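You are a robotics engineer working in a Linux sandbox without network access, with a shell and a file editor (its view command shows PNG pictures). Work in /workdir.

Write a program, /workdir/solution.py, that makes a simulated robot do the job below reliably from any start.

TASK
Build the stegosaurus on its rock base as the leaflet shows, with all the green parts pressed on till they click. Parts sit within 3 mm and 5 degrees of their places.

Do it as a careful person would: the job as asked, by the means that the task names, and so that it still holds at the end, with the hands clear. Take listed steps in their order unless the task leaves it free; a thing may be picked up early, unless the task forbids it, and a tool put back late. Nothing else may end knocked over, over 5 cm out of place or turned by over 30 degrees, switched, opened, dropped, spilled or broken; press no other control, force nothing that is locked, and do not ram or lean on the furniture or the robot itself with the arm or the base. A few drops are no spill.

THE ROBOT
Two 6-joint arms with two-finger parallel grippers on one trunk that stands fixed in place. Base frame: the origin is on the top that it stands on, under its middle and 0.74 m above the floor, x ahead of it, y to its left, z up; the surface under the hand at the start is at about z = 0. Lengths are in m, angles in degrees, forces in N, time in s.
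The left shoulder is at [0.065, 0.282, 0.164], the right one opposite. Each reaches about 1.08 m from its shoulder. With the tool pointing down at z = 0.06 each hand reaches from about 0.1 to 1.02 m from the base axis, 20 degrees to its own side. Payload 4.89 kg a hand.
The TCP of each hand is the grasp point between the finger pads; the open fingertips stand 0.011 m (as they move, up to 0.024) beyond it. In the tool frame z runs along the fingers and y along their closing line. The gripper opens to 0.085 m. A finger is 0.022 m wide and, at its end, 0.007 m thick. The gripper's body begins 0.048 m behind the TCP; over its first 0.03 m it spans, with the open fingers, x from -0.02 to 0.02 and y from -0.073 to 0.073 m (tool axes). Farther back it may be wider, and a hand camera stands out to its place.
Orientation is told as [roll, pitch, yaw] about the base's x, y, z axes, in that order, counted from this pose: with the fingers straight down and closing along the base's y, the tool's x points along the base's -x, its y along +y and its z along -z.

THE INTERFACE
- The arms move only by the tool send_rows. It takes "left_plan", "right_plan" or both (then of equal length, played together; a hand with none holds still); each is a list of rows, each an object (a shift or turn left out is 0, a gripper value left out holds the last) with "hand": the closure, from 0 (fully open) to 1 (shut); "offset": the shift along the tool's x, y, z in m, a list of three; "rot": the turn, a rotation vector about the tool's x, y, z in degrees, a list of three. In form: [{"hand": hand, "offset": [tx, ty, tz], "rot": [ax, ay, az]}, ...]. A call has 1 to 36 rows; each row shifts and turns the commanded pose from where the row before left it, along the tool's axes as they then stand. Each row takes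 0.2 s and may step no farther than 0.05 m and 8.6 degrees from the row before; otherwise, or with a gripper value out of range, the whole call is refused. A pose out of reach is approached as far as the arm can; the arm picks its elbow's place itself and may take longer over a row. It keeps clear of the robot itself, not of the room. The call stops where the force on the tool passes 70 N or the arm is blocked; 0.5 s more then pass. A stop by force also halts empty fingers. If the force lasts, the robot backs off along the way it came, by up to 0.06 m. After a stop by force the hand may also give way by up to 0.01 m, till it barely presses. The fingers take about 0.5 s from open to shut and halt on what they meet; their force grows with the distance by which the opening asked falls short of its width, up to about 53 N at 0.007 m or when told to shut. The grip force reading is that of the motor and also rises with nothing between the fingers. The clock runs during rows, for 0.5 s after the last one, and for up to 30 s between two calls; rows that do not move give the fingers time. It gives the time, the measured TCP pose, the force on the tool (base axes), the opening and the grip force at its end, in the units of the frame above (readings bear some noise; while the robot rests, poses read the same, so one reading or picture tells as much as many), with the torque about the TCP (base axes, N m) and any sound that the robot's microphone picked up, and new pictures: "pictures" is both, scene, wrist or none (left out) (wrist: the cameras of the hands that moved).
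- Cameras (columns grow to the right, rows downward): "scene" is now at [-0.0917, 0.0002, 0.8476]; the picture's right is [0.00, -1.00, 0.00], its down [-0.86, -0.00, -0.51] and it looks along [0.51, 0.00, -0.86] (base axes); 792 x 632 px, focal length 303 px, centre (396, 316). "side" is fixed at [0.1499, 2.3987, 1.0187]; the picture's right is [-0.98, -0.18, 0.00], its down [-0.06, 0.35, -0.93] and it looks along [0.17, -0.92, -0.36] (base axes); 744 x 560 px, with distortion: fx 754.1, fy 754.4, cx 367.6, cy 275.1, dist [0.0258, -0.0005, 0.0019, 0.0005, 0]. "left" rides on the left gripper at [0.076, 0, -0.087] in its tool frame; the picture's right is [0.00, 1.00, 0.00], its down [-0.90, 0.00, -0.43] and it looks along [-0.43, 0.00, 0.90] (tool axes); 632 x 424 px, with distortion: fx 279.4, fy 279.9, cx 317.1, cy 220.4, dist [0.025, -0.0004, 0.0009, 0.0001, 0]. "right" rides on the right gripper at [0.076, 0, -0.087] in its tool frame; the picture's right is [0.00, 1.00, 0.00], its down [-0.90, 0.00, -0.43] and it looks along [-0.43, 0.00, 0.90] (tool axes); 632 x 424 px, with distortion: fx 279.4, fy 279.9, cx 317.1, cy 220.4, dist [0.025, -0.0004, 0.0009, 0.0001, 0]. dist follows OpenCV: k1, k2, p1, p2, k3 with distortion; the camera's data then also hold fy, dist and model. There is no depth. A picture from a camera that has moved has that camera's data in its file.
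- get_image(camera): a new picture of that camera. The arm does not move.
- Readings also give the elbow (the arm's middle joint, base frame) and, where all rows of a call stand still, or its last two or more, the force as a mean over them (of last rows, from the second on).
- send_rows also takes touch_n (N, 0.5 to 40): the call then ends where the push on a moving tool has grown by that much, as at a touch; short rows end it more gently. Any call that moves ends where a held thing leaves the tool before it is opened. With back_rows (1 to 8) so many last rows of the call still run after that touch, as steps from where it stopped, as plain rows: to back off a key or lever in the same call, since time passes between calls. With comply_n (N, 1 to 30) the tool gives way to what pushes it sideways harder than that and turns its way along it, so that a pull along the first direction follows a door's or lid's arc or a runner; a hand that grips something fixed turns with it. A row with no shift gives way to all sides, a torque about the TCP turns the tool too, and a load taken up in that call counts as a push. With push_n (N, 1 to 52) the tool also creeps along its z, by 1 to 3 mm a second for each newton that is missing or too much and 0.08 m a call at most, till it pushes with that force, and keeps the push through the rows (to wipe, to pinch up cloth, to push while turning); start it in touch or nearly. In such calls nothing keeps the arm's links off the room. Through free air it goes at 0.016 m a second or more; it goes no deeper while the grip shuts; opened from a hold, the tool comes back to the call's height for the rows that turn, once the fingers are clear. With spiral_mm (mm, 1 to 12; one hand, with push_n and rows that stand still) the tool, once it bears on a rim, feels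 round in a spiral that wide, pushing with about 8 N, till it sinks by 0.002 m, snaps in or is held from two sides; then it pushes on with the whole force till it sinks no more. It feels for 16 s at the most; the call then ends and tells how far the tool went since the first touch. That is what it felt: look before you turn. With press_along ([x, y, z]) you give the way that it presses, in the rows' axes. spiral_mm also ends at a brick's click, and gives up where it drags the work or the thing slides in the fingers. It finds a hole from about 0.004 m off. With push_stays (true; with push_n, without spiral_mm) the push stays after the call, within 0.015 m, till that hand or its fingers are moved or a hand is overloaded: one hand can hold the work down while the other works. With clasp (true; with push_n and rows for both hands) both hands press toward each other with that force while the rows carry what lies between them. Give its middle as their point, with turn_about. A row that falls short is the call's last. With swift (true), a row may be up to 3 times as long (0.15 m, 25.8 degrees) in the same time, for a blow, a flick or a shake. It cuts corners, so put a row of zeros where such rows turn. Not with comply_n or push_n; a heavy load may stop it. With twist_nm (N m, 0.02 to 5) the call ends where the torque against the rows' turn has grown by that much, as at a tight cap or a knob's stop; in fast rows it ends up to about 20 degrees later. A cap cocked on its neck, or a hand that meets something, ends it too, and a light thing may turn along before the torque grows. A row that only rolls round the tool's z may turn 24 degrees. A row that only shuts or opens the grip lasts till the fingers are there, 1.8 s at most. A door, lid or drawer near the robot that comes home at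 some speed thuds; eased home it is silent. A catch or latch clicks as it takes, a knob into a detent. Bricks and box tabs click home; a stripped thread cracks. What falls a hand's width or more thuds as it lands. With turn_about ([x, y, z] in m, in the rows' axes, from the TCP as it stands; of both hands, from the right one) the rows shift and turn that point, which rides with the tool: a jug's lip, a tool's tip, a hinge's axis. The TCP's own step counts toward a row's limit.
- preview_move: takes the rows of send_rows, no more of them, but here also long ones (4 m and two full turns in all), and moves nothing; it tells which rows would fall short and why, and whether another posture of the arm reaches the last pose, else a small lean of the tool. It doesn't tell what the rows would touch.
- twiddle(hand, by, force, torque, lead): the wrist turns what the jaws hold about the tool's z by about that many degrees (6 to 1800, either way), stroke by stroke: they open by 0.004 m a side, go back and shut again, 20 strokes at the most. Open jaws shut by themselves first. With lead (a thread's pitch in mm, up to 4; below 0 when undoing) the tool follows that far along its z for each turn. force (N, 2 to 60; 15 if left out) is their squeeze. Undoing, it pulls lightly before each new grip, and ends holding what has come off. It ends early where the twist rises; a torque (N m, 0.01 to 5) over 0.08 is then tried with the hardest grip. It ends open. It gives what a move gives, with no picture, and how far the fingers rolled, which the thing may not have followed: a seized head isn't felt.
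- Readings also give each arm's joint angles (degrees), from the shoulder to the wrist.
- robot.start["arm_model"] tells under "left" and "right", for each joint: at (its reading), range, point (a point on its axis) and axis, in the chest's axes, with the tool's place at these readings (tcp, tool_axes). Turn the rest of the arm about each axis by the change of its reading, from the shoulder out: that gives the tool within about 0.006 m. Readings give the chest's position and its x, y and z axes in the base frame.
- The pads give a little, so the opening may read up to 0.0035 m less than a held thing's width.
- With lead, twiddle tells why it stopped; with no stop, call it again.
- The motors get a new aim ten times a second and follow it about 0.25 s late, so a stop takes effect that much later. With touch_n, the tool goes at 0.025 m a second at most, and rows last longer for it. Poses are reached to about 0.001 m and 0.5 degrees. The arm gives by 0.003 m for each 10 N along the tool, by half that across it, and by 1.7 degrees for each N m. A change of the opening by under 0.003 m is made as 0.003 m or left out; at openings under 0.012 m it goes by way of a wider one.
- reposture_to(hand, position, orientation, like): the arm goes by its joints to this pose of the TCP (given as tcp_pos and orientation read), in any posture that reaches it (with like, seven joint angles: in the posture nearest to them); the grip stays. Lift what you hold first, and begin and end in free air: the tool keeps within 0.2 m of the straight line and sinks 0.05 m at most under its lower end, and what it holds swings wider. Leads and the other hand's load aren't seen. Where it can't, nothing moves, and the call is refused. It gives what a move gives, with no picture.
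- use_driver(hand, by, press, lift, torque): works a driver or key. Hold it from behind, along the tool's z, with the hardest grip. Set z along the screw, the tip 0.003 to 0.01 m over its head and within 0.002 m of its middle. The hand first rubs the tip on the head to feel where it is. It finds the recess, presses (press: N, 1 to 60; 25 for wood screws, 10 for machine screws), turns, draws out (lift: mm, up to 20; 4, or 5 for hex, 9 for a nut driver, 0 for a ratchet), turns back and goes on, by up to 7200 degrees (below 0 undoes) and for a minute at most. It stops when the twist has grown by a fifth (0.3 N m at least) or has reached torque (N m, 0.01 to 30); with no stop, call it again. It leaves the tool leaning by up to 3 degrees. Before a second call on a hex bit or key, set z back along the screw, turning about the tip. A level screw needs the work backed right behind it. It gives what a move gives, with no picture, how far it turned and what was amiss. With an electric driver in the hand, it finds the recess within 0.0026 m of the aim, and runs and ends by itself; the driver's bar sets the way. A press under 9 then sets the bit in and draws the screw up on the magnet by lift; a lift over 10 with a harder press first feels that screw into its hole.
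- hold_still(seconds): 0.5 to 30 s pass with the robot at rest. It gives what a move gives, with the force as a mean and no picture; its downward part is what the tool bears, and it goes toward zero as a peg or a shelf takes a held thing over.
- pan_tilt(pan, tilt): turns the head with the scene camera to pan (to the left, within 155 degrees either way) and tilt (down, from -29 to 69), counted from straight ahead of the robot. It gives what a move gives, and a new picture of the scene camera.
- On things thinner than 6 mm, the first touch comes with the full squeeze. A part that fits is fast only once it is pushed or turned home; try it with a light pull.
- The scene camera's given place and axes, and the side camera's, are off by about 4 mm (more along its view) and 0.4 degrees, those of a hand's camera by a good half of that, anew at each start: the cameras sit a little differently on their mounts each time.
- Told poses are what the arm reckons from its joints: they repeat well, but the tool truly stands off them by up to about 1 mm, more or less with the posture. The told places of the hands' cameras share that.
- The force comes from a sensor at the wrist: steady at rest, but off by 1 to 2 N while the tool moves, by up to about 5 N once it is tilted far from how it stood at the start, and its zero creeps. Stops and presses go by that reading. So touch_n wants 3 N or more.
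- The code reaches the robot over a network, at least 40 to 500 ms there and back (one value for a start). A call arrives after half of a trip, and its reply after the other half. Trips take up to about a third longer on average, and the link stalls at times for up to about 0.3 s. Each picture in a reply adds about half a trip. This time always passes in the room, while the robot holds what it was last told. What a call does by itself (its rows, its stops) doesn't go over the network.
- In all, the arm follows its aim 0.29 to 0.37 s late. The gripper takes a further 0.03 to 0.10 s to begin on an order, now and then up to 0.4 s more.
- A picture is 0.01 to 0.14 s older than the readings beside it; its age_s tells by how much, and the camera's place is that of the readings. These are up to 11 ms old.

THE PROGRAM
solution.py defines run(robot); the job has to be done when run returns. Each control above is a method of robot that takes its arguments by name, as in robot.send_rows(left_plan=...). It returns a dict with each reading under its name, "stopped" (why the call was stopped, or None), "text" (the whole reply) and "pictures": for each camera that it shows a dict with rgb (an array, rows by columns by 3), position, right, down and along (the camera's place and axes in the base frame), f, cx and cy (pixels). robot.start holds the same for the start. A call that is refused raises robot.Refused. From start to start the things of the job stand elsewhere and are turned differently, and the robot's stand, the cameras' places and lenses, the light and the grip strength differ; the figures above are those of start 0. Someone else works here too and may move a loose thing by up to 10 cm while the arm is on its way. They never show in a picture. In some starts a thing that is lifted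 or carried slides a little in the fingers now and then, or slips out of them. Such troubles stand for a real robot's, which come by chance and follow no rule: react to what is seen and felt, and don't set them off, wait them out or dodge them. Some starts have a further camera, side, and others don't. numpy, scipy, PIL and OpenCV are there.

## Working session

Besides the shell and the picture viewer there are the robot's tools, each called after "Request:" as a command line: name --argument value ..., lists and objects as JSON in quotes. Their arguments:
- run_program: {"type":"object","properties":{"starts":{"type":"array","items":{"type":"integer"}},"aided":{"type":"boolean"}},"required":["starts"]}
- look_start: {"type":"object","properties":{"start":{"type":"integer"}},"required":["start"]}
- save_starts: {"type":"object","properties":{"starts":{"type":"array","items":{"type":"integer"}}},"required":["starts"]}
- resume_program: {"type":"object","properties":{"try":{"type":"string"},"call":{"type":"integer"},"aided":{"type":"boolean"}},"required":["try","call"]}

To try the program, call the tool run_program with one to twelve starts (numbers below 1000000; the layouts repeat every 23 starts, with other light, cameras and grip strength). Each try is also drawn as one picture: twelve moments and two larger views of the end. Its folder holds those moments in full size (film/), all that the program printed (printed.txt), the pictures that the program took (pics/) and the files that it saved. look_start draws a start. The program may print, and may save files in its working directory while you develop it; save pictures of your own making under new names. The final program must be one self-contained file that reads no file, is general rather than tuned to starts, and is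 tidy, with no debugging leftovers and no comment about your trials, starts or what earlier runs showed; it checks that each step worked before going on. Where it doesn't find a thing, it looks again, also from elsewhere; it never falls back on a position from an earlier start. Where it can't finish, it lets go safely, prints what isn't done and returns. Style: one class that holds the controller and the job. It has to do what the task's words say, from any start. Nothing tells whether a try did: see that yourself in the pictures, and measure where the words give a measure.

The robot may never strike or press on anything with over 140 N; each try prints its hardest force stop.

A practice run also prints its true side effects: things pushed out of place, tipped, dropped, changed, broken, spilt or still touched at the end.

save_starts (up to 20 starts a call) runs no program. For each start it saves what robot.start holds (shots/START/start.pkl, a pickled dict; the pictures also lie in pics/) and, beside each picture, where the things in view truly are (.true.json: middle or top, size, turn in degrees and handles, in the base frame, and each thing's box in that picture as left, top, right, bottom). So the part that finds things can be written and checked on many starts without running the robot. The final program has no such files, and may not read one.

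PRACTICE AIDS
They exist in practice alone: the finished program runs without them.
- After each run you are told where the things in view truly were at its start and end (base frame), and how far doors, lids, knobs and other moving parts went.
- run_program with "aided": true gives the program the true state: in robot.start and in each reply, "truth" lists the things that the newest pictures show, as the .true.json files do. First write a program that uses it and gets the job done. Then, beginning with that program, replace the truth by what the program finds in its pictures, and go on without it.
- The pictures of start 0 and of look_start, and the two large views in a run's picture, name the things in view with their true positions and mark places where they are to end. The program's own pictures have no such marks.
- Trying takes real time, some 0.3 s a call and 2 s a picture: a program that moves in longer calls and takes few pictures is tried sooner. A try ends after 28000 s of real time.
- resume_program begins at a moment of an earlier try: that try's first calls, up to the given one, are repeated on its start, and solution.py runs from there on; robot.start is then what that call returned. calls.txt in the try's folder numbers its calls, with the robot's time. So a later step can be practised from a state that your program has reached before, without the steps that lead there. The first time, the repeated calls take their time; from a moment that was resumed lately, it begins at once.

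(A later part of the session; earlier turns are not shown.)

```bash
cd /workdir; sed -n 1,420p dev/core.py
```

```text
"""Builds the stegosaurus kit on its rock base. Lengths are in mm and angles in degrees."""
import re
from functools import lru_cache
from itertools import chain, islice, product
from types import SimpleNamespace as Record

import cv2
import numpy as np
from numpy.linalg import inv, norm
from scipy.spatial import ConvexHull
from scipy.spatial.transform import Rotation


# ---------------------------------------------------------------- frames

def frame(x=0.0, y=0.0, z=0.0, roll=0.0, pitch=0.0, yaw=0.0):
    pose = np.eye(4)
    pose[:3, :3] = Rotation.from_euler("xyz", [roll, pitch, yaw], degrees=True).as_matrix()
    pose[:3, 3] = x, y, z
    return pose


def unframe(pose):
    return np.r_[pose[:3, 3], Rotation.from_matrix(pose[:3, :3]).as_euler("xyz", degrees=True)]


def apply(pose, points):
    return np.asarray(points, float) @ pose[:3, :3].T + pose[:3, 3]


def unit(vectors):
    return vectors / (norm(vectors, axis=-1, keepdims=True) + 1e-12)


def wrap(angle, period=360):
    return (angle + period / 2) % period - period / 2


def upright(pose):
    x, y, z, _, _, yaw = unframe(pose)
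    return frame(x, y, z, yaw=yaw)


def on_table(pose):
    return frame(z=-pose[2, 3]) @ upright(pose)


DOWN = np.diag([-1.0, 1.0, -1.0, 1.0])  # the tool's axes at orientation zero


# ---------------------------------------------------------------- the kit

def mirrored(*points):
    """The points (x, half width, z) on both sides of the middle plane."""
    return np.array([(x, side * y, z) for x, y, z in points for side in (1, -1)], float)


def block(x, y, length, width, low, high):
    return mirrored(*[(end * length / 2, width / 2, z) for end in (1, -1) for z in (low, high)]) + (x, y, 0)


def slot(x, y, length, width, z, slope=0.0):
    return np.array([(x + a * length / 2, y + b * width / 2, z + a * slope * length / 2)
                     for a, b in ((1, 1), (1, -1), (-1, -1), (-1, 1))])


def level(outline, z):
    return np.c_[outline, np.full(len(outline), z)]


def faces(solids):
    """The bounding planes of convex solids, padded to one array."""
    sets = [np.unique(ConvexHull(solid).equations.round(6), axis=0) for solid in solids]
    most = max(map(len, sets))
    return np.array([np.vstack([planes] + [planes[:1]] * (most - len(planes))) for planes in sets])


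def outside(planes, points):
    """How far the nearest of the points lies outside convex solids."""
    return (np.tensordot(points, planes[..., :3], (1, 2)) + planes[..., 3]).max(2).min()


def shape(solids, slots=(), colour=None, **facts):
    """A thing made of convex solids, with sample points along its edges and round its slots."""
    corners = np.vstack(solids)
    edges = [(a, b, True) for rim in slots for a, b in zip(rim, np.roll(rim, 1, axis=0))]
    for solid in solids:
        hull = ConvexHull(solid)
        for face, (triangle, neighbours) in enumerate(zip(hull.simplices, hull.neighbors)):
            for k, other in enumerate(neighbours):
                if other > face and hull.equations[face, :3] @ hull.equations[other, :3] < 0.9995:
                    edges.append((solid[triangle[k - 1]], solid[triangle[k - 2]], False))
    samples = {}
    for a, b, is_rim in edges:
        length = norm(b - a)
        count = int(max(1, (length - 1.6) / (0.9 + length / 60)))
        margin = min(0.8 / length, 0.4)
        for t in margin + (1 - 2 * margin) * (np.arange(count) + 0.5) / count:
            point = a + t * (b - a)
            samples[tuple(point.round(2))] = (*point, *unit(b - a), is_rim)
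    samples = np.array(list(samples.values()))
    middle = (corners.min(0) + corners.max(0)) / 2
    return Record(solids=solids, corners=corners, planes=faces(solids), points=samples[:, :3],
                  along=samples[:, 3:6], rim=samples[:, 6] > 0, middle=middle, colour=colour,
                  radius=norm(corners - middle, axis=1).max(), **facts)


def gap_between(one, pose, other, other_pose):
    """The gap between two shapes; below zero where they meet."""
    into = inv(pose) @ other_pose
    return min(outside(one.planes, apply(into, np.vstack([other.corners, other.points[::5]]))),
               outside(other.planes, apply(inv(into), np.vstack([one.corners, one.points[::5]]))))


def leg(*sections):
    rings = [mirrored(*[(end * x, y, z) for end in (1, -1) for x, y in ((a, b / 2), (0.55 * a, b))])
             for a, b, z in sections]
    circle = np.array([(np.cos(a), np.sin(a)) for a in np.radians(np.arange(0, 360, 30))])
    pin = np.vstack([level(3.1 * circle, 35.9), level(3.1 * circle, 42), level(2.1 * circle, 43)])
    return shape([np.vstack(pair) for pair in zip(rings, rings[1:])] + [pin], colour="green", period=180,
                 grip=Record(x=0, tip=21, turn=90, width=2 * sections[3][0]))


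def plate(colour, tab, half, waist, height):
    blade = mirrored(*[(end * x, y, z) for end in (1, -1)
                       for x, y, z in ((tab, 2.5, 10.4), (half, 2.5, waist), (1.5, 1.5, height))])
    return shape([blade, block(0, 0, 2 * tab, 5, 0, 10.41)], colour=colour, period=180,
                 grip=Record(x=0, tip=14, turn=180, width=5))


def spike():
    prong = np.array([(side * x, y, z) for side in (1, -1) for x, y, z in (
        (2.5, -2, 10), (2.5, 4, 10), (2.5, 4.7, 20.7), (2.5, 10.7, 20.7), (1, 15, 36.4), (1, 17, 36.4))])
    return shape([block(0, 0, 5, 8, 0, 10.01), prong, prong * (1, -1, 1)], colour="ivory", period=180,
                 grip=Record(x=0, tip=13, turn=90, width=5))


BOARD = frame(roll=-30.5)  # the leaflet leans back on its stand
ROCK = np.array([(-97.8, 27.9), (-46.6, 54), (65.1, 52.2), (104.2, 23.3),
                 (100.5, -32.5), (55.8, -57.7), (-79.1, -55.9), (-102.5, -18.7)])
KIT = {
    "base": shape(
        [np.vstack([level(ROCK, 14), level(1.08 * ROCK, 6), level(1.08 * ROCK, 0)])]
        + [block(x, side * y, length, 6, 13, 20) for x, y, length in ((-45, 13.5, 8), (45, 19, 14))
           for side in (1, -1)],
        [slot(0, -46, 44.5, 5.5, 14)], outline=level(ROCK, 14), period=360),
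    "rack": shape([block(0, 0, 270, 100, 0, 10.2)], outline=slot(0, 0, 270, 100, 10.2), period=180),
    "leaflet": shape([apply(BOARD, block(0, 1.5, 420, 3, 0, 297))],
                     outline=apply(BOARD, [(-210, 0, 0), (210, 0, 0), (210, 0, 297), (-210, 0, 297)]), period=360),
    "thin leg": leg((11, 8.5, 0), (11, 8.5, 10), (9, 7.5, 16), (11, 8.5, 29), (9, 8.5, 36)),
    "thick leg": leg((13, 10, 0), (13, 10, 10), (11, 9, 16), (17, 10, 29), (15, 10, 36)),
    "belly": shape(
        [mirrored((-86, 15, 24), (-50, 22, 24), (0, 27, 24), (50, 24, 24), (86, 16, 24), (-86, 14, 15),
                  (86, 16, 15), (-52, 25.5, 11), (55, 29, 12), (-66, 12, 0), (-53, 22, 0), (54, 27.7, 0),
                  (68, 15, 0))]
        + [block(x, 0, length, 12, 23, 30) for x, length in ((-71, 8), (0, 30), (71, 14))],
        colour="cream", period=360, grip=Record(x=0, tip=8, turn=0, width=56)),
    "back": shape(
        [mirrored(*[(end * x, y, z) for end in (1, -1) for x, y, z in (
            (55, 20, 0), (55, 18, 12), (55, 7, 27), (20, 26, 0), (22, 24, 17), (18, 7, 37))])],
        [slot(-38, 0, 13.5, 5.5, 31.6, 0.27), slot(0, 0, 16.5, 5.5, 37), slot(38, 0, 13.5, 5.5, 31.6, -0.27)],
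        colour="green", period=180, grip=Record(x=0, tip=3, turn=0, width=51)),
    "neck": shape(
        [mirrored((14.5, 19, 0), (14.5, 18, 12), (14.5, 7, 27), (-62, 11, 0), (-62, 11, 10), (-62, 6, 17)),
         block(-72.4, 0, 22.8, 18, 0, 4.7), block(-73, 0, 6, 9, 4, 11)],
        [slot(-40, 0, 8.5, 5.5, 19.9, 0.13), slot(-12, 0, 10.5, 5.5, 23.5, 0.13)],
        colour="green", period=360, grip=Record(x=-9, tip=3, turn=0, width=35)),
    "tail": shape(
        [mirrored((-14.5, 19, 0), (-14.5, 18, 12), (-14.5, 7, 27), (112.2, 9.8, 0), (112.2, 9.9, 7),
                  (112.2, 6.8, 15.5), (142, 3, 0), (142, 3, 4), (142, 2, 7))],
        [slot(x, 0, length, width, 25.7 - 0.091 * x, -0.091)
         for x, length, width in ((16, 10.5, 5.5), (46, 8.5, 5.5), (76, 5.5, 8.5), (104, 5.5, 8.5))],
        colour="green", period=360, grip=Record(x=9, tip=3, turn=180, width=35)),
    "head": shape(
        [mirrored((-34, 5, 0), (-37, 4, 5), (-32, 4, 11), (-12, 12, 0), (-11, 12.2, 12), (-12, 6, 20),
                  (9.5, 11, 0), (9.5, 11, 12), (6, 6, 20))],
        colour="green", period=360, grip=Record(x=-5, tip=3, turn=0, width=24)),
    "red plate": plate("red", 8, 18, 26.4, 48.4),
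    "orange plate": plate("orange", 6.5, 15, 23.4, 41.4),
    "yellow plate": plate("yellow", 5, 12, 20.4, 34.4),
    "pink plate": plate("pink", 4, 9.5, 18.3, 29.3),
    "spike": spike(),
    "plaque": shape([block(0, 0, 44, 5, 0, 8.31), block(0, 0, 52, 5, 8.3, 24.2)], colour="black", period=180,
                    grip=Record(x=0, tip=11, turn=0, width=5)),
}
RACK_SLOTS = [frame(x, y, 4.4) for x in (-100, -50, 0, 50, 100) for y in (30, -30)]

# Hue (the angle of log red/green and log blue/green), its tolerance, and the least strength.
COLOURS = {"green": (-138, 25, 0.2), "cream": (-75, 15, 0.13), "red": (2, 10, 0.3),
           "orange": (-36, 18, 0.3), "yellow": (-78, 15, 0.35), "pink": (24, 12, 0.18)}


# ---------------------------------------------------------------- the hand

STROKE = 85.0


def reach(opening):
    """How far the fingertips stand beyond the TCP."""
    return np.interp(opening, [0, 8, 17, 34, 42, 51, 68, 85], [24, 24.3, 24.1, 23.3, 22, 20.7, 16.8, 10.8])


CAMERA = block(70, 0, 60, 60, -120, -68)


def gripper(opening):
    """Convex solids that enclose the gripper, in the tool's frame."""
    tip, pad = reach(opening), opening / 2
    out, back = (np.interp(opening, [0, 50, 85], places) for places in ([55.5, 61.5, 62.1], [-64, -76.3, -87.8]))
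    finger = [block(0, pad + 3.7, 23.6, 8.5, tip - 39, tip + 0.8),
              np.vstack([block(0, pad + 7, 16, 4, tip - 9, tip - 8), block(0, pad + 18, 20, 28, tip - 50, tip - 46)]),
              np.vstack([block(0, pad + 12, 30, 28, tip - 56, tip - 38), block(0, 22, 42, 40, -90, -70),
                         block(0, pad + 28, 30, 16, tip - 62, tip - 48), block(0, out, 26, 15, back - 7, back + 7)])]
    return finger + [solid * (1, -1, 1) for solid in finger] + [block(0, 0, 80, 80, -140, -62)]


@lru_cache(maxsize=None)
def hand_shape(opening):
    return shape(gripper(opening) + [CAMERA])


WRIST = shape(gripper(40) + [CAMERA, block(0, 0, 124, 124, -300, -140)])


def arm_spheres(start, hand, goal):
    """Spheres (x, y, z, radius) that cover an arm with its tool at a pose."""
    model, chest = start["arm_model"][hand], 1000 * np.array(start["chest position"])
    joints = [(1000 * np.array(point) + chest, np.array(axis))
              for point, axis in zip(model["point"], model["axis"]) if any(axis)]
    rest = frame(*1000 * np.array(model["tcp"]) + chest)
    rest[:3, :3] = np.transpose(model["tool_axes"])
    angles = np.zeros(len(joints))
    for _ in range(40):
        link, points, axes = np.eye(4), [], []
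        for (point, axis), angle in zip(joints, angles):
            points.append(apply(link, point))
            axes.append(link[:3, :3] @ axis)
            turn = np.eye(4)
            turn[:3, :3] = Rotation.from_rotvec(axis * angle).as_matrix()
            link = link @ frame(*point) @ turn @ frame(*-point)
        tool, points, axes = link @ rest, np.array(points), np.array(axes)
        error = np.r_[(goal - tool)[:3, 3], 300 * Rotation.from_matrix((goal @ inv(tool))[:3, :3]).as_rotvec()]
        if norm(error) < 1:
            break
        jacobian = np.c_[np.cross(axes, tool[:3, 3] - points), 300 * axes]
        change = np.linalg.solve(jacobian @ jacobian.T + 100 * np.eye(len(joints)), jacobian @ error)
        angles += change * min(1, 0.4 / abs(change).max())
    elbow = points[2] + axes[1] * ((points[1] - points[2]) @ axes[1])
    links = [(points[0], points[1], 62), (points[1], elbow, 58), (points[2], points[3], 45),
             (points[3], points[4], 62), (points[4], points[5], 55), (points[5], apply(tool, (0, 0, -60)), 45),
             (apply(tool, (0, 0, -95)), apply(tool, (70, 0, -95)), 38)]
    return np.vstack([np.linspace([*a, radius], [*b, radius], 15) for a, b, radius in links])


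def wrist_turn(start, hand, pose):
    """About how far the last joint is turned with the tool at a pose, counted the way of the tool's yaw."""
    shoulder = 1000 * np.add(start["arm_model"][hand]["point"][0], start["chest position"])
    x, y, _ = apply(pose, (0, 0, -340)) - shoulder
    along, across, _ = np.cross((-y, x, 0), pose[:3, 2]) @ pose[:3, :3]
    return np.degrees(np.arctan2(across, along))


def head_grip(lean):
    """The tool's pose, relative to the head, for holding the model by it."""
    return frame(-5, 0, 7, pitch=-lean) @ frame(z=16) @ DOWN


def leaflet_gap(pose, spheres):
    local = apply(inv(pose @ BOARD), spheres[:, :3])
    return (norm(local - local.clip([-210, 0, 0], [210, 3, 297]), axis=1) - spheres[:, 3]).min()


# ---------------------------------------------------------------- pictures

def camera_pose(picture):
    left, _, right = np.linalg.svd(np.c_[picture["right"], picture["down"], picture["along"]])
    pose = np.eye(4)
    pose[:3, :3], pose[:3, 3] = left @ right, 1000 * np.asarray(picture["position"])
    return pose


def project(view, points):
    """Pixels of points in the camera's frame."""
    x, y = points[..., 0] / points[..., 2], points[..., 1] / points[..., 2]
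    k1, k2, p1, p2 = view.dist[:4]
    r = np.minimum(x * x + y * y, 4)
    gain = 1 + k1 * r + k2 * r * r
    bent = np.stack([x * gain + 2 * p1 * x * y + p2 * (r + 2 * x * x),
                     y * gain + 2 * p2 * x * y + p1 * (r + 2 * y * y)], -1)
    return bent * view.focal + view.centre


def pixels(view, points):
    return project(view, apply(inv(view.camera), points))


def point_at(view, pixel, z):
    """The point at height z that a pixel shows."""
    ray = np.r_[(pixel - view.centre) / view.focal, 1]
    for _ in range(4):
        ray[:2] += (pixel - project(view, ray)) / view.focal
    ray, eye = view.camera[:3, :3] @ ray, view.camera[:3, 3]
    return eye + ray * (z - eye[2]) / ray[2]


def sample(image, where):
    return cv2.remap(image, where.astype(np.float32), None, cv2.INTER_CUBIC)


def cast(planes, eye, rays):
    """The distance along each ray to the nearest solid, and the normal of the face that it meets."""
    slant = np.tensordot(rays, planes[..., :3], (1, 2))
    t = -(planes[..., :3] @ eye + planes[..., 3]) / np.where(abs(slant) < 1e-12, 1e-12, slant)
    entries = np.where(slant < 0, t, -np.inf)
    enter, leave = entries.max(2), np.where(slant >= 0, t, np.inf).min(2)
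    enter = np.where((enter < leave) & (enter > 0), enter, np.inf)
    each, solid = np.arange(len(rays)), enter.argmin(1)
    return enter[each, solid], planes[solid, entries[each, solid].argmax(1), :3]


def visible_edges(view, kind, pose, blockers):
    """Which of a thing's edge samples show as clean edges in a view, and which of those are outlines."""
    model = KIT[kind]
    local = apply(inv(view.camera) @ pose, model.points)
    at = project(view, local)
    size = np.array(view.image.shape[1::-1])
    index = np.flatnonzero((local[:, 2] > 20) & (at > 8).all(1) & (at < size - 8).all(1))
    eye = apply(inv(pose), view.camera[:3, 3])
    rays, distance = unit(model.points[index] - eye), norm(model.points[index] - eye, axis=1)
    across = np.cross(rays, model.along[index])
    good, across = norm(across, axis=1) > 0.3, unit(across)
    (depth_a, normal_a), (depth_b, normal_b) = (cast(model.planes, eye, rays + s * 2e-4 * across) for s in (1, -1))
    near, far = np.minimum(depth_a, depth_b), np.maximum(depth_a, depth_b)
    outline = np.isinf(far)
    good &= abs(near - distance) < np.where(outline, 1.5, 0.5)
    good &= (far > near + 1) | ((normal_a * normal_b).sum(1) < 0.95) | model.rim[index]
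    for side, depth, normal in ((1, depth_a, normal_a), (-1, depth_b, normal_b)):
        depth_beside, normal_beside = cast(model.planes, eye, rays + side * 0.007 * across)
        good &= (np.isinf(depth) == np.isinf(depth_beside)) & (outline | ((normal * normal_beside).sum(1) > 0.8))
    for planes, place in blockers:
        into = inv(place) @ pose
        for side in (1, -1):
            beside = (rays[good] + side * 0.008 * across[good]) @ into[:3, :3].T
            good[good] = cast(planes, apply(into, eye), beside)[0] > distance[good] - 1
    return index[good], (outline | model.rim[index])[good]


def find_edges(view, at, along, radius):
    """The colour edge across each expected one: its place, its normal and a weight."""
    normal = along @ [[0, 1], [-1, 0]]
    steps = np.arange(-radius - 1, radius + 1.01, 0.25)
    line = at[:, None] + normal[:, None] * steps[:, None]
    profile = sum(sample(view.image, line + k * along[:, None]) for k in (-1, 0, 1)) / 3
    slope, steps = norm(profile[:, 4:] - profile[:, :-4], axis=2), steps[2:-2]
    peak = (slope[:, 1:-1] >= slope[:, :-2]) & (slope[:, 1:-1] > slope[:, 2:])
    merit = peak * np.sqrt(slope[:, 1:-1]) * np.exp(-(steps[1:-1] / radius) ** 2)
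    best, each = merit.argmax(1) + 1, np.arange(len(at))
    before, top, after = (slope[each, best + k] for k in (-1, 0, 1))
    offset = steps[best] + np.clip(0.125 * (before - after) / np.minimum(before - 2 * top + after, -1e-6), -0.2, 0.2)
    return at + normal * offset[:, None], normal, np.clip((top - 2.5) / 12, 0, 1) * (merit.max(1) > 0)


def colour_mask(view, colour):
    red, green, blue = np.moveaxis(np.log(view.image / view.grey + 0.1), 2, 0)
    strength = np.hypot(red - green, blue - green)
    if colour == "ivory":
        around = cv2.morphologyEx(green, cv2.MORPH_OPEN, np.ones((19, 19), np.uint8))
        warm = (cv2.blur(red - green, (3, 3)) > 0.008) & (cv2.blur(red - blue, (3, 3)) > 0.014)
        mask = warm & (strength < 0.16) & (green > around + 0.1) & (green > 0.05)
    elif colour == "black":
        mask = (strength < 0.16) & (green < -0.62)
    else:
        hue, tolerance, least = COLOURS[colour]
        mask = (abs(wrap(np.degrees(np.arctan2(blue - green, red - green)) - hue)) < tolerance) & (strength > least)
    return mask.astype(np.uint8)


def silhouette(view, solids, pose, corner=(0, 0), size=None):
    mask = np.zeros(size or view.image.shape[:2], np.uint8)
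    for solid in solids:
        outline = cv2.convexHull(((pixels(view, apply(pose, solid)) - corner) * 16).astype(np.int32))
        cv2.fillConvexPoly(mask, outline, 255, cv2.LINE_8, 4)
    return mask > 0


def match_blob(view, blob, corner, kind):
    """The pose of a standing part whose silhouette covers a blob best, and their overlap."""
    model = KIT[kind]
    centre = np.argwhere(blob).mean(0)[::-1] + corner
    aim = point_at(view, centre, model.middle[2])

    def attempt(yaw):
        pose = frame(*aim, yaw=yaw) @ frame(*-model.middle)
        drawn = silhouette(view, model.solids, pose, corner, blob.shape)
        if drawn.any():
            seen = point_at(view, np.argwhere(drawn).mean(0)[::-1] + corner, model.middle[2])
            pose[:2, 3] += (aim - seen)[:2]
            drawn = silhouette(view, model.solids, pose, corner, blob.shape)
        return (drawn & blob).sum() / (drawn | blob).sum(), yaw, pose, drawn.sum()

    if not 0.5 < attempt(0)[3] / blob.sum() < 2.2:
        return None, 0.0
    coarse = max((attempt(yaw) for yaw in range(0, model.period, 12)), key=lambda result: result[0])
    best = max((attempt(coarse[1] + turn) for turn in range(-8, 9, 2)), key=lambda result: result[0])
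    return best[2], best[0]


def standing_parts(view):
    """(kind, pose, overlap) of the green parts and the belly that a view shows standing on the table."""
    found = []
    for colour in ("green", "cream"):
        mask = cv2.morphologyEx(colour_mask(view, colour), cv2.MORPH_OPEN, np.ones((3, 3), np.uint8))
        for contour in cv2.findContours(mask, cv2.RETR_EXTERNAL, cv2.CHAIN_APPROX_NONE)[0]:
            x, y, width, height = cv2.boundingRect(contour)
            if cv2.contourArea(contour) < 40 or min(x, y) < 2 or x + width > mask.shape[1] - 2:
                continue
            margin = max(width, height) // 2
            corner = np.array([x - margin, y - margin])
            blob = np.zeros((height + 2 * margin, width + 2 * margin), np.uint8)
            blob = cv2.drawContours(blob, [contour - corner], 0, 1, -1) > 0
```

```bash
cd /workdir; sed -n 420,900p dev/core.py
```

```text
            blob = cv2.drawContours(blob, [contour - corner], 0, 1, -1) > 0
            matches = [(kind, *match_blob(view, blob, corner, kind))
                       for kind in KIT if KIT[kind].colour == colour]
            best = max(matches, key=lambda match: match[2])
            if best[2] > 0.68:
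                found.append(best)
    return found


def find_outline(views, kind, xs, ys, yaws):
    """The pose on a grid at which a large thing's outline lies best on the pictures' edges."""
    outline = KIT[kind].outline
    spans = [(a, b, int(norm(b - a) / 30) + 3) for a, b in zip(outline, np.roll(outline, 1, axis=0))]
    points = np.array([a + (b - a) * (k + 0.5) / count for a, b, count in spans for k in range(count)])
    along = np.array([unit(b - a) for a, b, count in spans for _ in range(count)])
    grid = np.stack(np.meshgrid(xs, ys, [0]), -1).reshape(-1, 1, 3)
    scores = np.zeros((len(yaws), len(grid)))
    for view in views:
        image = np.log(cv2.GaussianBlur(view.image, (0, 0), 1.0) + 15)
        field = (((cv2.Sobel(image, -1, 1, 0) + 1j * cv2.Sobel(image, -1, 0, 1)) / 8) ** 2).mean(2)
        field = field / (abs(field) + 0.012 ** 2)
        field = np.dstack([field.real, field.imag]).astype(np.float32)
        for score, yaw in zip(scores, yaws):
            turn = frame(yaw=yaw)
            spots = grid + apply(turn, points)
            at = pixels(view, spots)
            heading = -(unit(pixels(view, spots + apply(turn, along)) - at) @ [1, 1j]) ** 2
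            seen = sample(field, at)
            score += (seen[..., 0] * heading.real + seen[..., 1] * heading.imag).mean(1)
    turn, spot = np.unravel_index(scores.argmax(), scores.shape)
    return frame(*grid[spot, 0], yaw=yaws[turn])


def from_table(kind):
    """Whether a kind of part is laid out on the table, not in the rack."""
    return KIT[kind].colour in ("green", "cream")


def middle(thing):
    return apply(thing.pose, KIT[thing.kind].middle)


def over(part):
    """The shift from a standing part's grasp to where the fingertips are clear above it."""
    return frame(z=KIT[part.kind].corners[:, 2].max() - KIT[part.kind].grip.tip + 10)


def way_down(tool, opening, things):
    """The least gap between some things and a hand that comes straight down to a pose."""
    points = np.vstack([apply(thing.pose, KIT[thing.kind].points) for thing in things])
    return min(outside(hand_shape(opening).planes, apply(inv(frame(z=z) @ tool), points)) for z in (0, 25, 50, 75))


def count_near(tool, others, distance):
    """How many of some other poses of the tool put the fingertips at about the same place."""
    return sum(norm((tool - other)[:3, 2:] @ (30, 1)) < distance for other in others)


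def range_to(thing, eye, target):
    """How far from the eye the line of sight to a target meets a thing."""
    eye, target = apply(inv(thing.pose), [eye, target])
    return cast(KIT[thing.kind].planes, eye, unit(target - eye)[None])[0][0]


def in_line(thing, eye, target):
    """Whether the line of sight to a target meets a thing."""
    return np.isfinite(range_to(thing, eye, target))


# ---------------------------------------------------------------- parts that lie anyhow

def meeting_point(blobs):
    """Where the lines of sight to some blobs come closest, and by how much they miss that point."""
    eyes = np.array([blob.view.camera[:3, 3] for blob in blobs])
    rays = unit(np.array([blob.spot for blob in blobs]) - eyes)
    across = np.eye(3) - rays[:, :, None] * rays[:, None]
    point = np.linalg.solve(across.sum(0), (across @ eyes[..., None]).sum(0))[:, 0]
    return point, norm(across @ (point - eyes)[..., None], axis=1).max()


def groupings(per_view, spot, radius):
    """Sets of blobs, at most one from each view, that may show one thing near a spot; the likeliest first."""
    options = []
    for chosen in product(*[[None, *blobs] for blobs in per_view]):
        blobs = list(filter(None, chosen))
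        if len(blobs) > 1:
            point, miss = meeting_point(blobs)
            distance = norm((point - spot)[:2])
            size = np.mean([blob.size * norm(point - blob.view.camera[:3, 3]) for blob in blobs]) / radius
            if miss < 4 + 0.3 * radius and -0.5 * radius < point[2] < 140 and distance < 90 and size > 0.2:
                options.append((distance + 4 * miss - 30 * len(blobs) - 40 * min(size, 0.8), blobs))
    return [blobs for _, blobs in sorted(options, key=lambda option: option[0])]


def tangent_planes(blob):
    """Planes through the camera that touch a blob from all sides."""
    eye = blob.view.camera[:3, 3]
    rays = unit(np.array([point_at(blob.view, pixel, 0) for pixel in blob.contour]) - eye)
    axis = unit(rays.mean(0))
    ways = Rotation.from_rotvec(np.radians(np.arange(0, 360, 20))[:, None] * axis).apply(
        unit(np.cross(axis, (0, 1, 0))))
    normals = unit(ways - ((rays / (rays @ axis)[:, None]) @ ways.T).max(0)[:, None] * axis)
    return np.c_[normals, normals @ eye]


def covered(part, blob):
    """The share of a blob that a part's silhouette covers."""
    inside = cv2.fillPoly(np.zeros(blob.view.image.shape[:2], np.uint8), [blob.contour.astype(np.int32)], 1) > 0
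    return silhouette(blob.view, KIT[part.kind].solids, part.pose)[inside].mean()


def poses_between(corners, planes):
    """Some unlike poses in which a shape touches all the planes best."""
    corners = corners[ConvexHull(corners).vertices]

    def rank(turns):
        room = planes[:, 3] - (planes[:, :3] @ turns.as_matrix() @ corners.T).max(2)
        shifts = room @ np.linalg.pinv(planes[:, :3]).T
        order = abs(room - shifts @ planes[:, :3].T).mean(1).argsort()
        return turns[order], shifts[order]

    chance = np.random.default_rng(0)
    turns = rank(Rotation.from_quat(chance.normal(size=(6000, 4))))[0]
    jitter = Rotation.from_rotvec(chance.normal(0, 0.08, (300, 3)))
    poses = []
    for _ in range(16):
        near, shifts = rank(jitter * turns[0])
        poses.append(frame(*shifts[0], *near[0].as_euler("xyz", degrees=True)))
        turns = turns[(turns * turns[0].inv()).magnitude() > 0.45]
    return poses


def rested(kind, pose):
    """The nearest pose in which a part rests on one of its faces, on the table, the rack or the base."""
    model = KIT[kind]
    sides, centre = ConvexHull(model.corners).equations, model.points.mean(0)
    feet = centre - sides[:, :3] * (sides[:, :3] @ centre + sides[:, 3])[:, None]
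    normals = sides[(feet @ sides[:, :3].T + sides[:, 3]).max(1) < 1e-6, :3] @ pose[:3, :3].T
    lowest = normals[normals[:, 2].argmin()]
    turn = np.eye(4)
    turn[:3, :3] = Rotation.from_rotvec(unit(np.cross(lowest, (0, 0, -1))) * np.arccos(min(-lowest[2], 1))).as_matrix()
    pivot = frame(*apply(pose, centre))
    pose = pivot @ turn @ inv(pivot) @ pose
    height = apply(pose, model.corners)[:, 2].min()
    return frame(z=min((0, 10.2, 14), key=lambda floor: abs(floor - height)) - height) @ pose


def pinches(part):
    """(merit, tool pose, width) for the ways to pinch a part between opposite faces."""
    model, far = KIT[part.kind], 1e5
    floor = max(apply(part.pose, model.corners)[:, 2].min(), 0)
    pitch = max(1, model.radius / 30)
    span = np.arange(-model.radius, model.radius, pitch)
    grid = np.stack(np.meshgrid(span, [0], span), -1).reshape(-1, 3)
    normals = model.planes[..., :3].reshape(-1, 3)
    normals = np.unique((normals * np.sign(normals @ (1, 0.3, 0.07))[:, None]).round(3), axis=0) @ part.pose[:3, :3].T
    for normal in unit(normals[abs(normals[:, 2]) < 0.7]):
        across = unit(np.cross(normal, (0, 0, -1)))
        axes = frame(*middle(part))
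        axes[:3, :3] = np.c_[across, normal, np.cross(across, normal)]
        into = inv(part.pose) @ axes
        front, back = (far - cast(model.planes, apply(into, eye), unit(grid - eye) @ into[:3, :3].T)[0]
                       for eye in ((0, far, 0), (0, -far, 0)))
        solid = np.isfinite(front + back)
        cells, front, back = grid[solid], front[solid], back[solid]
        thickness = front + back
        for lean in (0, 20, -20, 45, -45):
            leaning = axes @ frame(pitch=lean)
            x, _, z = apply(frame(pitch=-lean), cells).T
            for shift in np.arange(x.min() - 7, x.max() + 7, 2 * pitch) if leaning[2, 2] < -0.65 else ():
                aside = abs(x - shift)
                between = aside < 12
                for depth in pinch_depths(leaning, shift, z[between], front[between], back[between], floor):
                    padded = between & (z < depth + 1)
                    high, low = front[padded].max(), back[padded].max()
                    touched = (aside < 10) & (z < depth - 0.5) & (thickness > high + low - 0.6)
                    area = touched.sum() * pitch ** 2
                    wedge = thickness[(aside < 18) & (z < depth + 7)].max() - thickness[padded].max()
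                    if area >= 4 and wedge < 2.2 and high + low < 72:
                        merit = min(area, 40) / 10 - abs(cells[touched, 0].mean()) / 15 - 10 * (1 + leaning[2, 2])
                        tool = leaning @ frame(shift, (high - low) / 2, depth - reach(high + low))
                        for flip in (0, 180):
                            yield merit - wedge, tool @ frame(yaw=flip), round(high + low)


def pinch_depths(axes, shift, z, front, back, floor):
    """How far along their axis the fingertips may go past a part: down to the floor, and less."""
    half = (front.max() + back.max()) / 2 + 12
    tips = apply(axes, block(shift, (front.max() - back.max()) / 2, 22, 2 * half, 0, 0))
    deepest = min((tips[:, 2].min() - floor - 1) / -axes[2, 2], z.min() + 30)
    return [depth for depth in deepest - np.array([0, 5, 12]) if depth > z.min() + 2]


def can_stand(tool, width):
    """Whether a part can be stood on the table with the tool at this pose relative to it."""
    return tool[2, 2] < -0.64 and apply(tool, hand_shape(width + 8).corners)[:, 2].min() > -1


# ---------------------------------------------------------------- the job

def step(name, kind, hand, parent, x, y, z, depth, aid=None):
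    return Record(name=name, kind=kind, hand=hand, parent=parent, seat=frame(x, y, z), depth=depth, aid=aid)


# The leaflet's steps: what goes where on what, how deep it sinks in, and how the other hand keeps the
# model from tipping meanwhile (by pressing on its back with so many newtons, or by holding its head).
STEPS = [
    step("plaque", "plaque", "left", "base", 0, -46, 6, 8),
    step("first front leg", "thin leg", "right", "base", -45, -13.5, 14, 6),
    step("second front leg", "thin leg", "right", "base", -45, 13.5, 14, 6),
    step("first hind leg", "thick leg", "right", "base", 45, -19, 14, 6),
    step("second hind leg", "thick leg", "right", "base", 45, 19, 14, 6),
    step("belly", "belly", "right", "base", 0, 0, 50, 7),
    step("back", "back", "right", "belly", 0, 0, 24, 6),
    step("neck", "neck", "right", "belly", -71, 0, 24, 6, 25),
    step("tail", "tail", "left", "belly", 71, 0, 24, 6, 25),
    step("head", "head", "right", "neck", -73, 0, 5, 6, 50),
    step("front orange plate", "orange plate", "left", "back", -38, 0, 23, 10, "head"),
    step("red plate", "red plate", "left", "back", 0, 0, 27, 10, "head"),
    step("hind orange plate", "orange plate", "left", "back", 38, 0, 23, 10, "head"),
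    step("pink neck plate", "pink plate", "left", "neck", -40, 0, 10, 10, "head"),
    step("yellow neck plate", "yellow plate", "left", "neck", -12, 0, 14, 10, "head"),
    step("yellow tail plate", "yellow plate", "left", "tail", 16, 0, 14, 10, "head"),
    step("pink tail plate", "pink plate", "left", "tail", 46, 0, 11.5, 10, "head"),
    step("inner spike", "spike", "left", "tail", 76, 0, 9, 10, "head"),
    step("outer spike", "spike", "left", "tail", 104, 0, 6.5, 10, "head"),
]
HAND = {each.kind: each.hand for each in STEPS}
PLACES = {"base": np.eye(4)}  # the pose of each part on the base
for each in STEPS:
    PLACES[each.name] = PLACES[each.parent] @ each.seat
SIDE = {"left": 1, "right": -1}
OTHER = {"left": "right", "right": "left"}
HIGH = 320.0  # the height of the TCP for looking over the table and for waiting
# How far ahead, how far to its own side and how far turned a hand looks over the table.
LOOKOUTS = ((460, 240, 0), (440, 240, 50), (570, 300, 0), (420, 380, 0), (560, 120, 0), (600, 440, 0))
WAITING = ((400, 470), (490, 470), (500, 330), (440, 300), (470, 240))
AREAS = {"base": ((360, 660), (-230, 150)), "rack": ((380, 680), (80, 480))}
NEARLY_HOME = 2.8  # the height over its seat up to which a part is surely in it
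SEEN = 0.5  # the share of a thing's edges that must be found where its pose puts them

# How far a pose may be off, along and about the axes of the table or the tool, before it is fitted to pictures.
ON_TABLE = (5, 5, 0.5, 0.2, 0.2, 8)
ON_MODEL = (1.5, 1.5, 0.8, 0.3, 0.3, 1.5)
IN_HAND = (1.5, 1.5, 0.5, 1.5, 1.5, 2)
SLID = (4, 1, 4, 2, 8, 3)
ROUGH = (6, 6, 4, 0.4, 0.4, 8)
RESTING = (5, 5, 0.1, 0.1, 0.1, 12)
OFFERED = (2, 2, 2, 4, 4, 4)
ANYHOW = (4, 4, 4, 12, 12, 12)
MOUNT = (3, 3, 3, 0.4, 0.4, 0.4)


class Builder:
    """The controller of both arms, and the job. A step that goes wrong raises RuntimeError."""

    def __init__(self, robot):
        self.robot = robot
        self.start = self.reply = robot.start
        self.mount = {hand: inv(self.tool(hand)) @ camera_pose(robot.start["pictures"][hand]) for hand in SIDE}
        self.mount_error = {hand: np.eye(4) for hand in SIDE}
        self.tint = {}
        self.loose = []
        self.built = {}
        self.rack = None
        self.stray = None
        self.tried = []
        self.missed = []
        self.aside = []
        self.leaflet = Record(kind="leaflet", pose=None, home=None)
        self.held = {hand: None for hand in SIDE}
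        self.aid = {hand: None for hand in SIDE}
        self.clicked = False
        self.silent = []

    def things(self):
        return [*self.loose, *self.aside, *self.built.values(), *([self.rack] if self.rack else [])]

    def planned(self, steps):
        """The parts of some steps, where they will stand on the model."""
        return [Record(kind=each.kind, pose=self.built["base"].pose @ PLACES[each.name]) for each in steps]

    def forget(self, part):
        for things in (self.loose, self.aside):
            things[:] = [thing for thing in things if thing is not part]

    def make_stray(self, part):
        """Notes a part as the one that has to be found afresh and stood up before it is taken."""
        self.forget(part)
        self.stray = part

    def lose(self, hand):
        """Notes that the hand's part is now astray, somewhere below the hand."""
        self.stray, self.held[hand] = self.held[hand], None
        self.stray.pose = self.tool(hand) @ self.stray.pose

    # ------------------------------------------------------------ moving

    def tool(self, hand):
        return frame(*1000 * np.array(self.reply[hand + "_tcp_pos"]), *self.reply[hand + "_orientation"]) @ DOWN

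    def opening(self, hand):
        return 1000 * self.reply[hand + "_opening"]

    def send(self, hand, rows, **options):
        """Plays rows; returns whether they were ended by the touch or the fit that they felt for."""
        for first in range(0, len(rows), 36):
            chunk = {k: v for k, v in options.items() if k != "pictures" or first + 36 >= len(rows)}
            self.reply = self.robot.send_rows(**{hand + "_plan": rows[first:first + 36]}, **chunk)
            self.clicked |= "snap" in self.reply["text"]
            part = self.held[hand]
            if part is not None and ("left the tool" in self.reply["text"] or self.opening(hand) < 1.5):
                self.lose(hand)
                self.grip(hand, part.width + 9)
                raise RuntimeError(f"the {part.kind} slipped out of the fingers")
            if "out of reach" in self.reply["text"]:
                raise RuntimeError(f"the {hand} hand fell short")
            reason = self.reply["stopped"]
            if reason and ("touch_n" in options or "spiral_mm" in options):
                return True
            if reason:
                if "blocked" in reason:
                    self.back_off(hand, rows[:first + int(re.search(r"\d+", reason)[0])])
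                raise RuntimeError(reason)
        return False

    def back_off(self, hand, played):
        """Takes back the last of the rows that were played."""
        rows = [{key: [-value for value in row[key]] for key in row if key != "hand"} for row in played[:-3:-1]]
        self.reply = self.robot.send_rows(**{hand + "_plan": rows})

    def way(self, hand, goals, stride, swing):
        """Poses along straight lines through the goals, turning the way that the wrist allows."""
        here, poses = unframe(self.tool(hand) @ DOWN), [self.tool(hand)]
        joint = SIDE[hand] * self.reply[hand + "_joint angles"][-1]
        for goal in goals:
            turn = wrap(joint + wrist_turn(self.start, hand, goal) - wrist_turn(self.start, hand, poses[-1])) - joint
            joint += turn
            there = unframe(goal @ DOWN)
            there[5] = here[5] + turn + wrap(there[5] - here[5] - turn)
            way = there - here
            if abs(way).max() > 0.01:
                count = int(max(norm(way[:3]) / stride, abs(way[3:]).sum() / swing)) + 1
                poses += [frame(*here + way * k / count) @ DOWN for k in range(1, count + 1)]
                here = there
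        return poses

    def rows(self, hand, goals, stride=45.0, swing=8.4):
        poses = self.way(hand, goals, stride, swing)
        changes = [inv(before) @ after for before, after in zip(poses, poses[1:])]
        return [{"offset": (change[:3, 3] / 1000).tolist(),
                 "rot": Rotation.from_matrix(change[:3, :3]).as_rotvec(degrees=True).tolist()} for change in changes]

    def reaches(self, hand, *goals):
        reply = self.robot.preview_move(**{hand + "_plan": self.rows(hand, goals, 150, 35) or [{}]})
        return "short" not in reply["text"]

    def move(self, hand, *goals, opening=None, stride=45.0, still=0, **options):
        if len(goals) > 1 and not self.reaches(hand, *goals):
            raise RuntimeError(f"a place is out of the {hand} hand's reach")
        rows = self.rows(hand, goals, stride) + [{} for _ in range(still)] or [{}]
        if opening is not None:
            rows[0]["hand"] = float(np.clip(1 - opening / STROKE, 0, 1))
        return self.send(hand, rows, **options)

    def grip(self, hand, opening):
        self.move(hand, opening=opening, still=2)

    def rise(self, hand, height, **options):
        self.move(hand, frame(z=height) @ self.tool(hand), stride=12, **options)

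    def push(self, hand, force, seconds, **options):
        """Presses straight down, however the tool leans."""
        down = (-self.tool(hand)[2, :3]).tolist()
        return self.send(hand, [{} for _ in range(round(5 * seconds))], push_n=force, press_along=down, **options)

    def flying_height(self, hand, *poses):
        """The least height of the TCP at which the hand and its load clear what stands along a path."""
        load = self.held[hand]
        hanging = np.array([(0, 60, 25), (0, -60, 25)]) if load is None else apply(load.pose, KIT[load.kind].corners)
        below = max(-(hanging @ pose[2, :3]).min() for pose in poses)
        path = np.vstack([np.linspace(a[:2, 3], b[:2, 3], 12) for a, b in zip(poses, poses[1:])])
        top = 56.0
        for thing in self.things():
            points = apply(thing.pose, KIT[thing.kind].points[::4])
            near = norm(points[:, None, :2] - path, axis=2).min(1) < max(60, norm(hanging[:, :2], axis=1).max() + 25)
            top = points[near, 2].max(initial=top)
        return top + below + 15

    def route(self, hand, goal):
        """The way to a pose: up, round the leaflet, over all else that stands, and down."""
        here = self.tool(hand)
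        front = apply(self.leaflet.pose, KIT["leaflet"].corners)[:, 0].max() + 70
        path = [here, goal]
        if norm((goal - here)[:2, 3]) > 90:
            path[1:1] = [frame(max(0, front - pose[0, 3])) @ pose for pose in path]
        height = self.flying_height(hand, *path)
        heights = np.maximum(height, [here[2, 3]] * (len(path) // 2) + [goal[2, 3]] * (len(path) // 2))
        return [frame(z=z - pose[2, 3]) @ pose for z, pose in zip(heights, path)] + [goal]

    def clearance(self, tool, opening, *ignored):
        """The gap between the hand and the things around it, on its way down to a pose."""
        things = [thing for thing in self.things() + [self.leaflet] if all(thing is not other for other in ignored)]
        return way_down(tool, opening, things)

    def room(self, hand, pose):
        """The gap between an arm and the leaflet with the tool at a pose."""
        return leaflet_gap(self.leaflet.pose, arm_spheres(self.start, hand, pose))

    def can_go(self, hand, goal, *then):
        """Whether the hand can go to a pose, and on to some more, with its arm clear of the leaflet."""
        path = self.route(hand, goal) + list(then)
        margin = min(8, self.room(hand, self.tool(hand)) - 2)
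        return (all(self.room(hand, pose) > margin for pose in self.way(hand, path, 80, 35)[::-1])
                and self.reaches(hand, *path))

    def park(self, hand, wide=False, slid_to=None):
        """Has the hand wait at its own side, clear of the leaflet; wide, so that the other may cross the middle."""
        if self.held[hand]:
            goal = frame(z=25) @ self.free_place(hand, 180 + SIDE[hand] * self.built["base"].pose[1, 3])
        else:
            stands = [pose for pose in (self.leaflet.pose, slid_to) if pose is not None]
            spots = [frame(x, SIDE[hand] * y, HIGH) @ DOWN for x, y in WAITING if wide or y < 400]
            goal = max(spots, key=lambda spot: min(
                20, *(leaflet_gap(stand, arm_spheres(self.start, hand, spot)) for stand in stands)))
        if norm((goal - self.tool(hand))[:3, 3]) > 10:
            self.move(hand, *self.route(hand, goal))

    # ------------------------------------------------------------ seeing

    def view_of(self, name):
        picture = self.reply["pictures"][name]
        image = cv2.GaussianBlur(picture["rgb"].astype(np.float32), (0, 0), 0.6)
        if name not in self.tint:
            self.tint[name] = np.median(((image + 4) / (image[..., 1:2] + 4)).reshape(-1, 3), axis=0)
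        view = Record(hand=name, image=image, grey=self.tint[name] * np.median(image[:260, :, 1] + 4),
                      camera=camera_pose(picture), focal=np.array([picture["f"], picture.get("fy", picture["f"])]),
                      centre=np.array([picture["cx"], picture["cy"]]) - 0.5,
                      dist=picture.get("dist", np.zeros(5)))
        if name in SIDE:
            view.tool = self.tool(name)
            view.told = view.tool @ self.mount[name]
            view.camera = view.told @ self.mount_error[name]
            view.gripper = faces(gripper(self.opening(name)))
        return view

    def look(self, hand, *goals, opening=None):
        self.move(hand, *goals, opening=opening, still=2, pictures="wrist")
        return self.view_of(hand)

    def surveys(self, hand, first=0):
        """Views over the table, one from each lookout that the leaflet leaves free."""
        for index, (x, y, yaw) in enumerate(LOOKOUTS[first:], first):
            goal = frame(x, SIDE[hand] * y, HIGH, pitch=15, yaw=SIDE[hand] * yaw) @ DOWN
            if index == 0 or self.room(hand, goal) > 12:
                yield self.look(hand, *self.route(hand, goal), opening=None if self.held[hand] else STROKE)

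    def blockers(self, view, thing, pose):
        """What may hide a thing from a view."""
        found = [(view.gripper, view.tool)]
        load = self.held[view.hand]
        if load is not None and load is not thing:
            found.append((KIT[load.kind].planes, view.tool @ load.pose))
        eye, target = view.camera[:3, 3], apply(pose, KIT[thing.kind].middle)
        sight = eye + (target - eye) * np.linspace(0, 1, 12)[:, None]
        for other in self.things():
            model = KIT[other.kind]
            if other is not thing and norm(sight - middle(other), axis=1).min() < model.radius + KIT[thing.kind].radius:
                found.append((model.planes, other.pose))
        return found

    def fit(self, thing, views, spread, radii=(5, 3, 2), calibrate=False):
        """Moves a thing's pose onto the edges in the views; returns the share of its edges that were found."""
        model, hand = KIT[thing.kind], views[0].hand
        carriers = [view.tool if thing is self.held[hand] else np.eye(4) for view in views]
        axes = np.eye(12)
        axes[:6, :6] = np.kron(np.eye(2), thing.pose[:3, :3])
        trust = axes.T @ np.diag(1 / np.r_[spread, MOUNT if calibrate else np.full(6, 1e-4)] ** 2) @ axes
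        prior = thing.pose, np.eye(4) if calibrate else self.mount_error[hand]
        for radius in radii:
            matches = []
```

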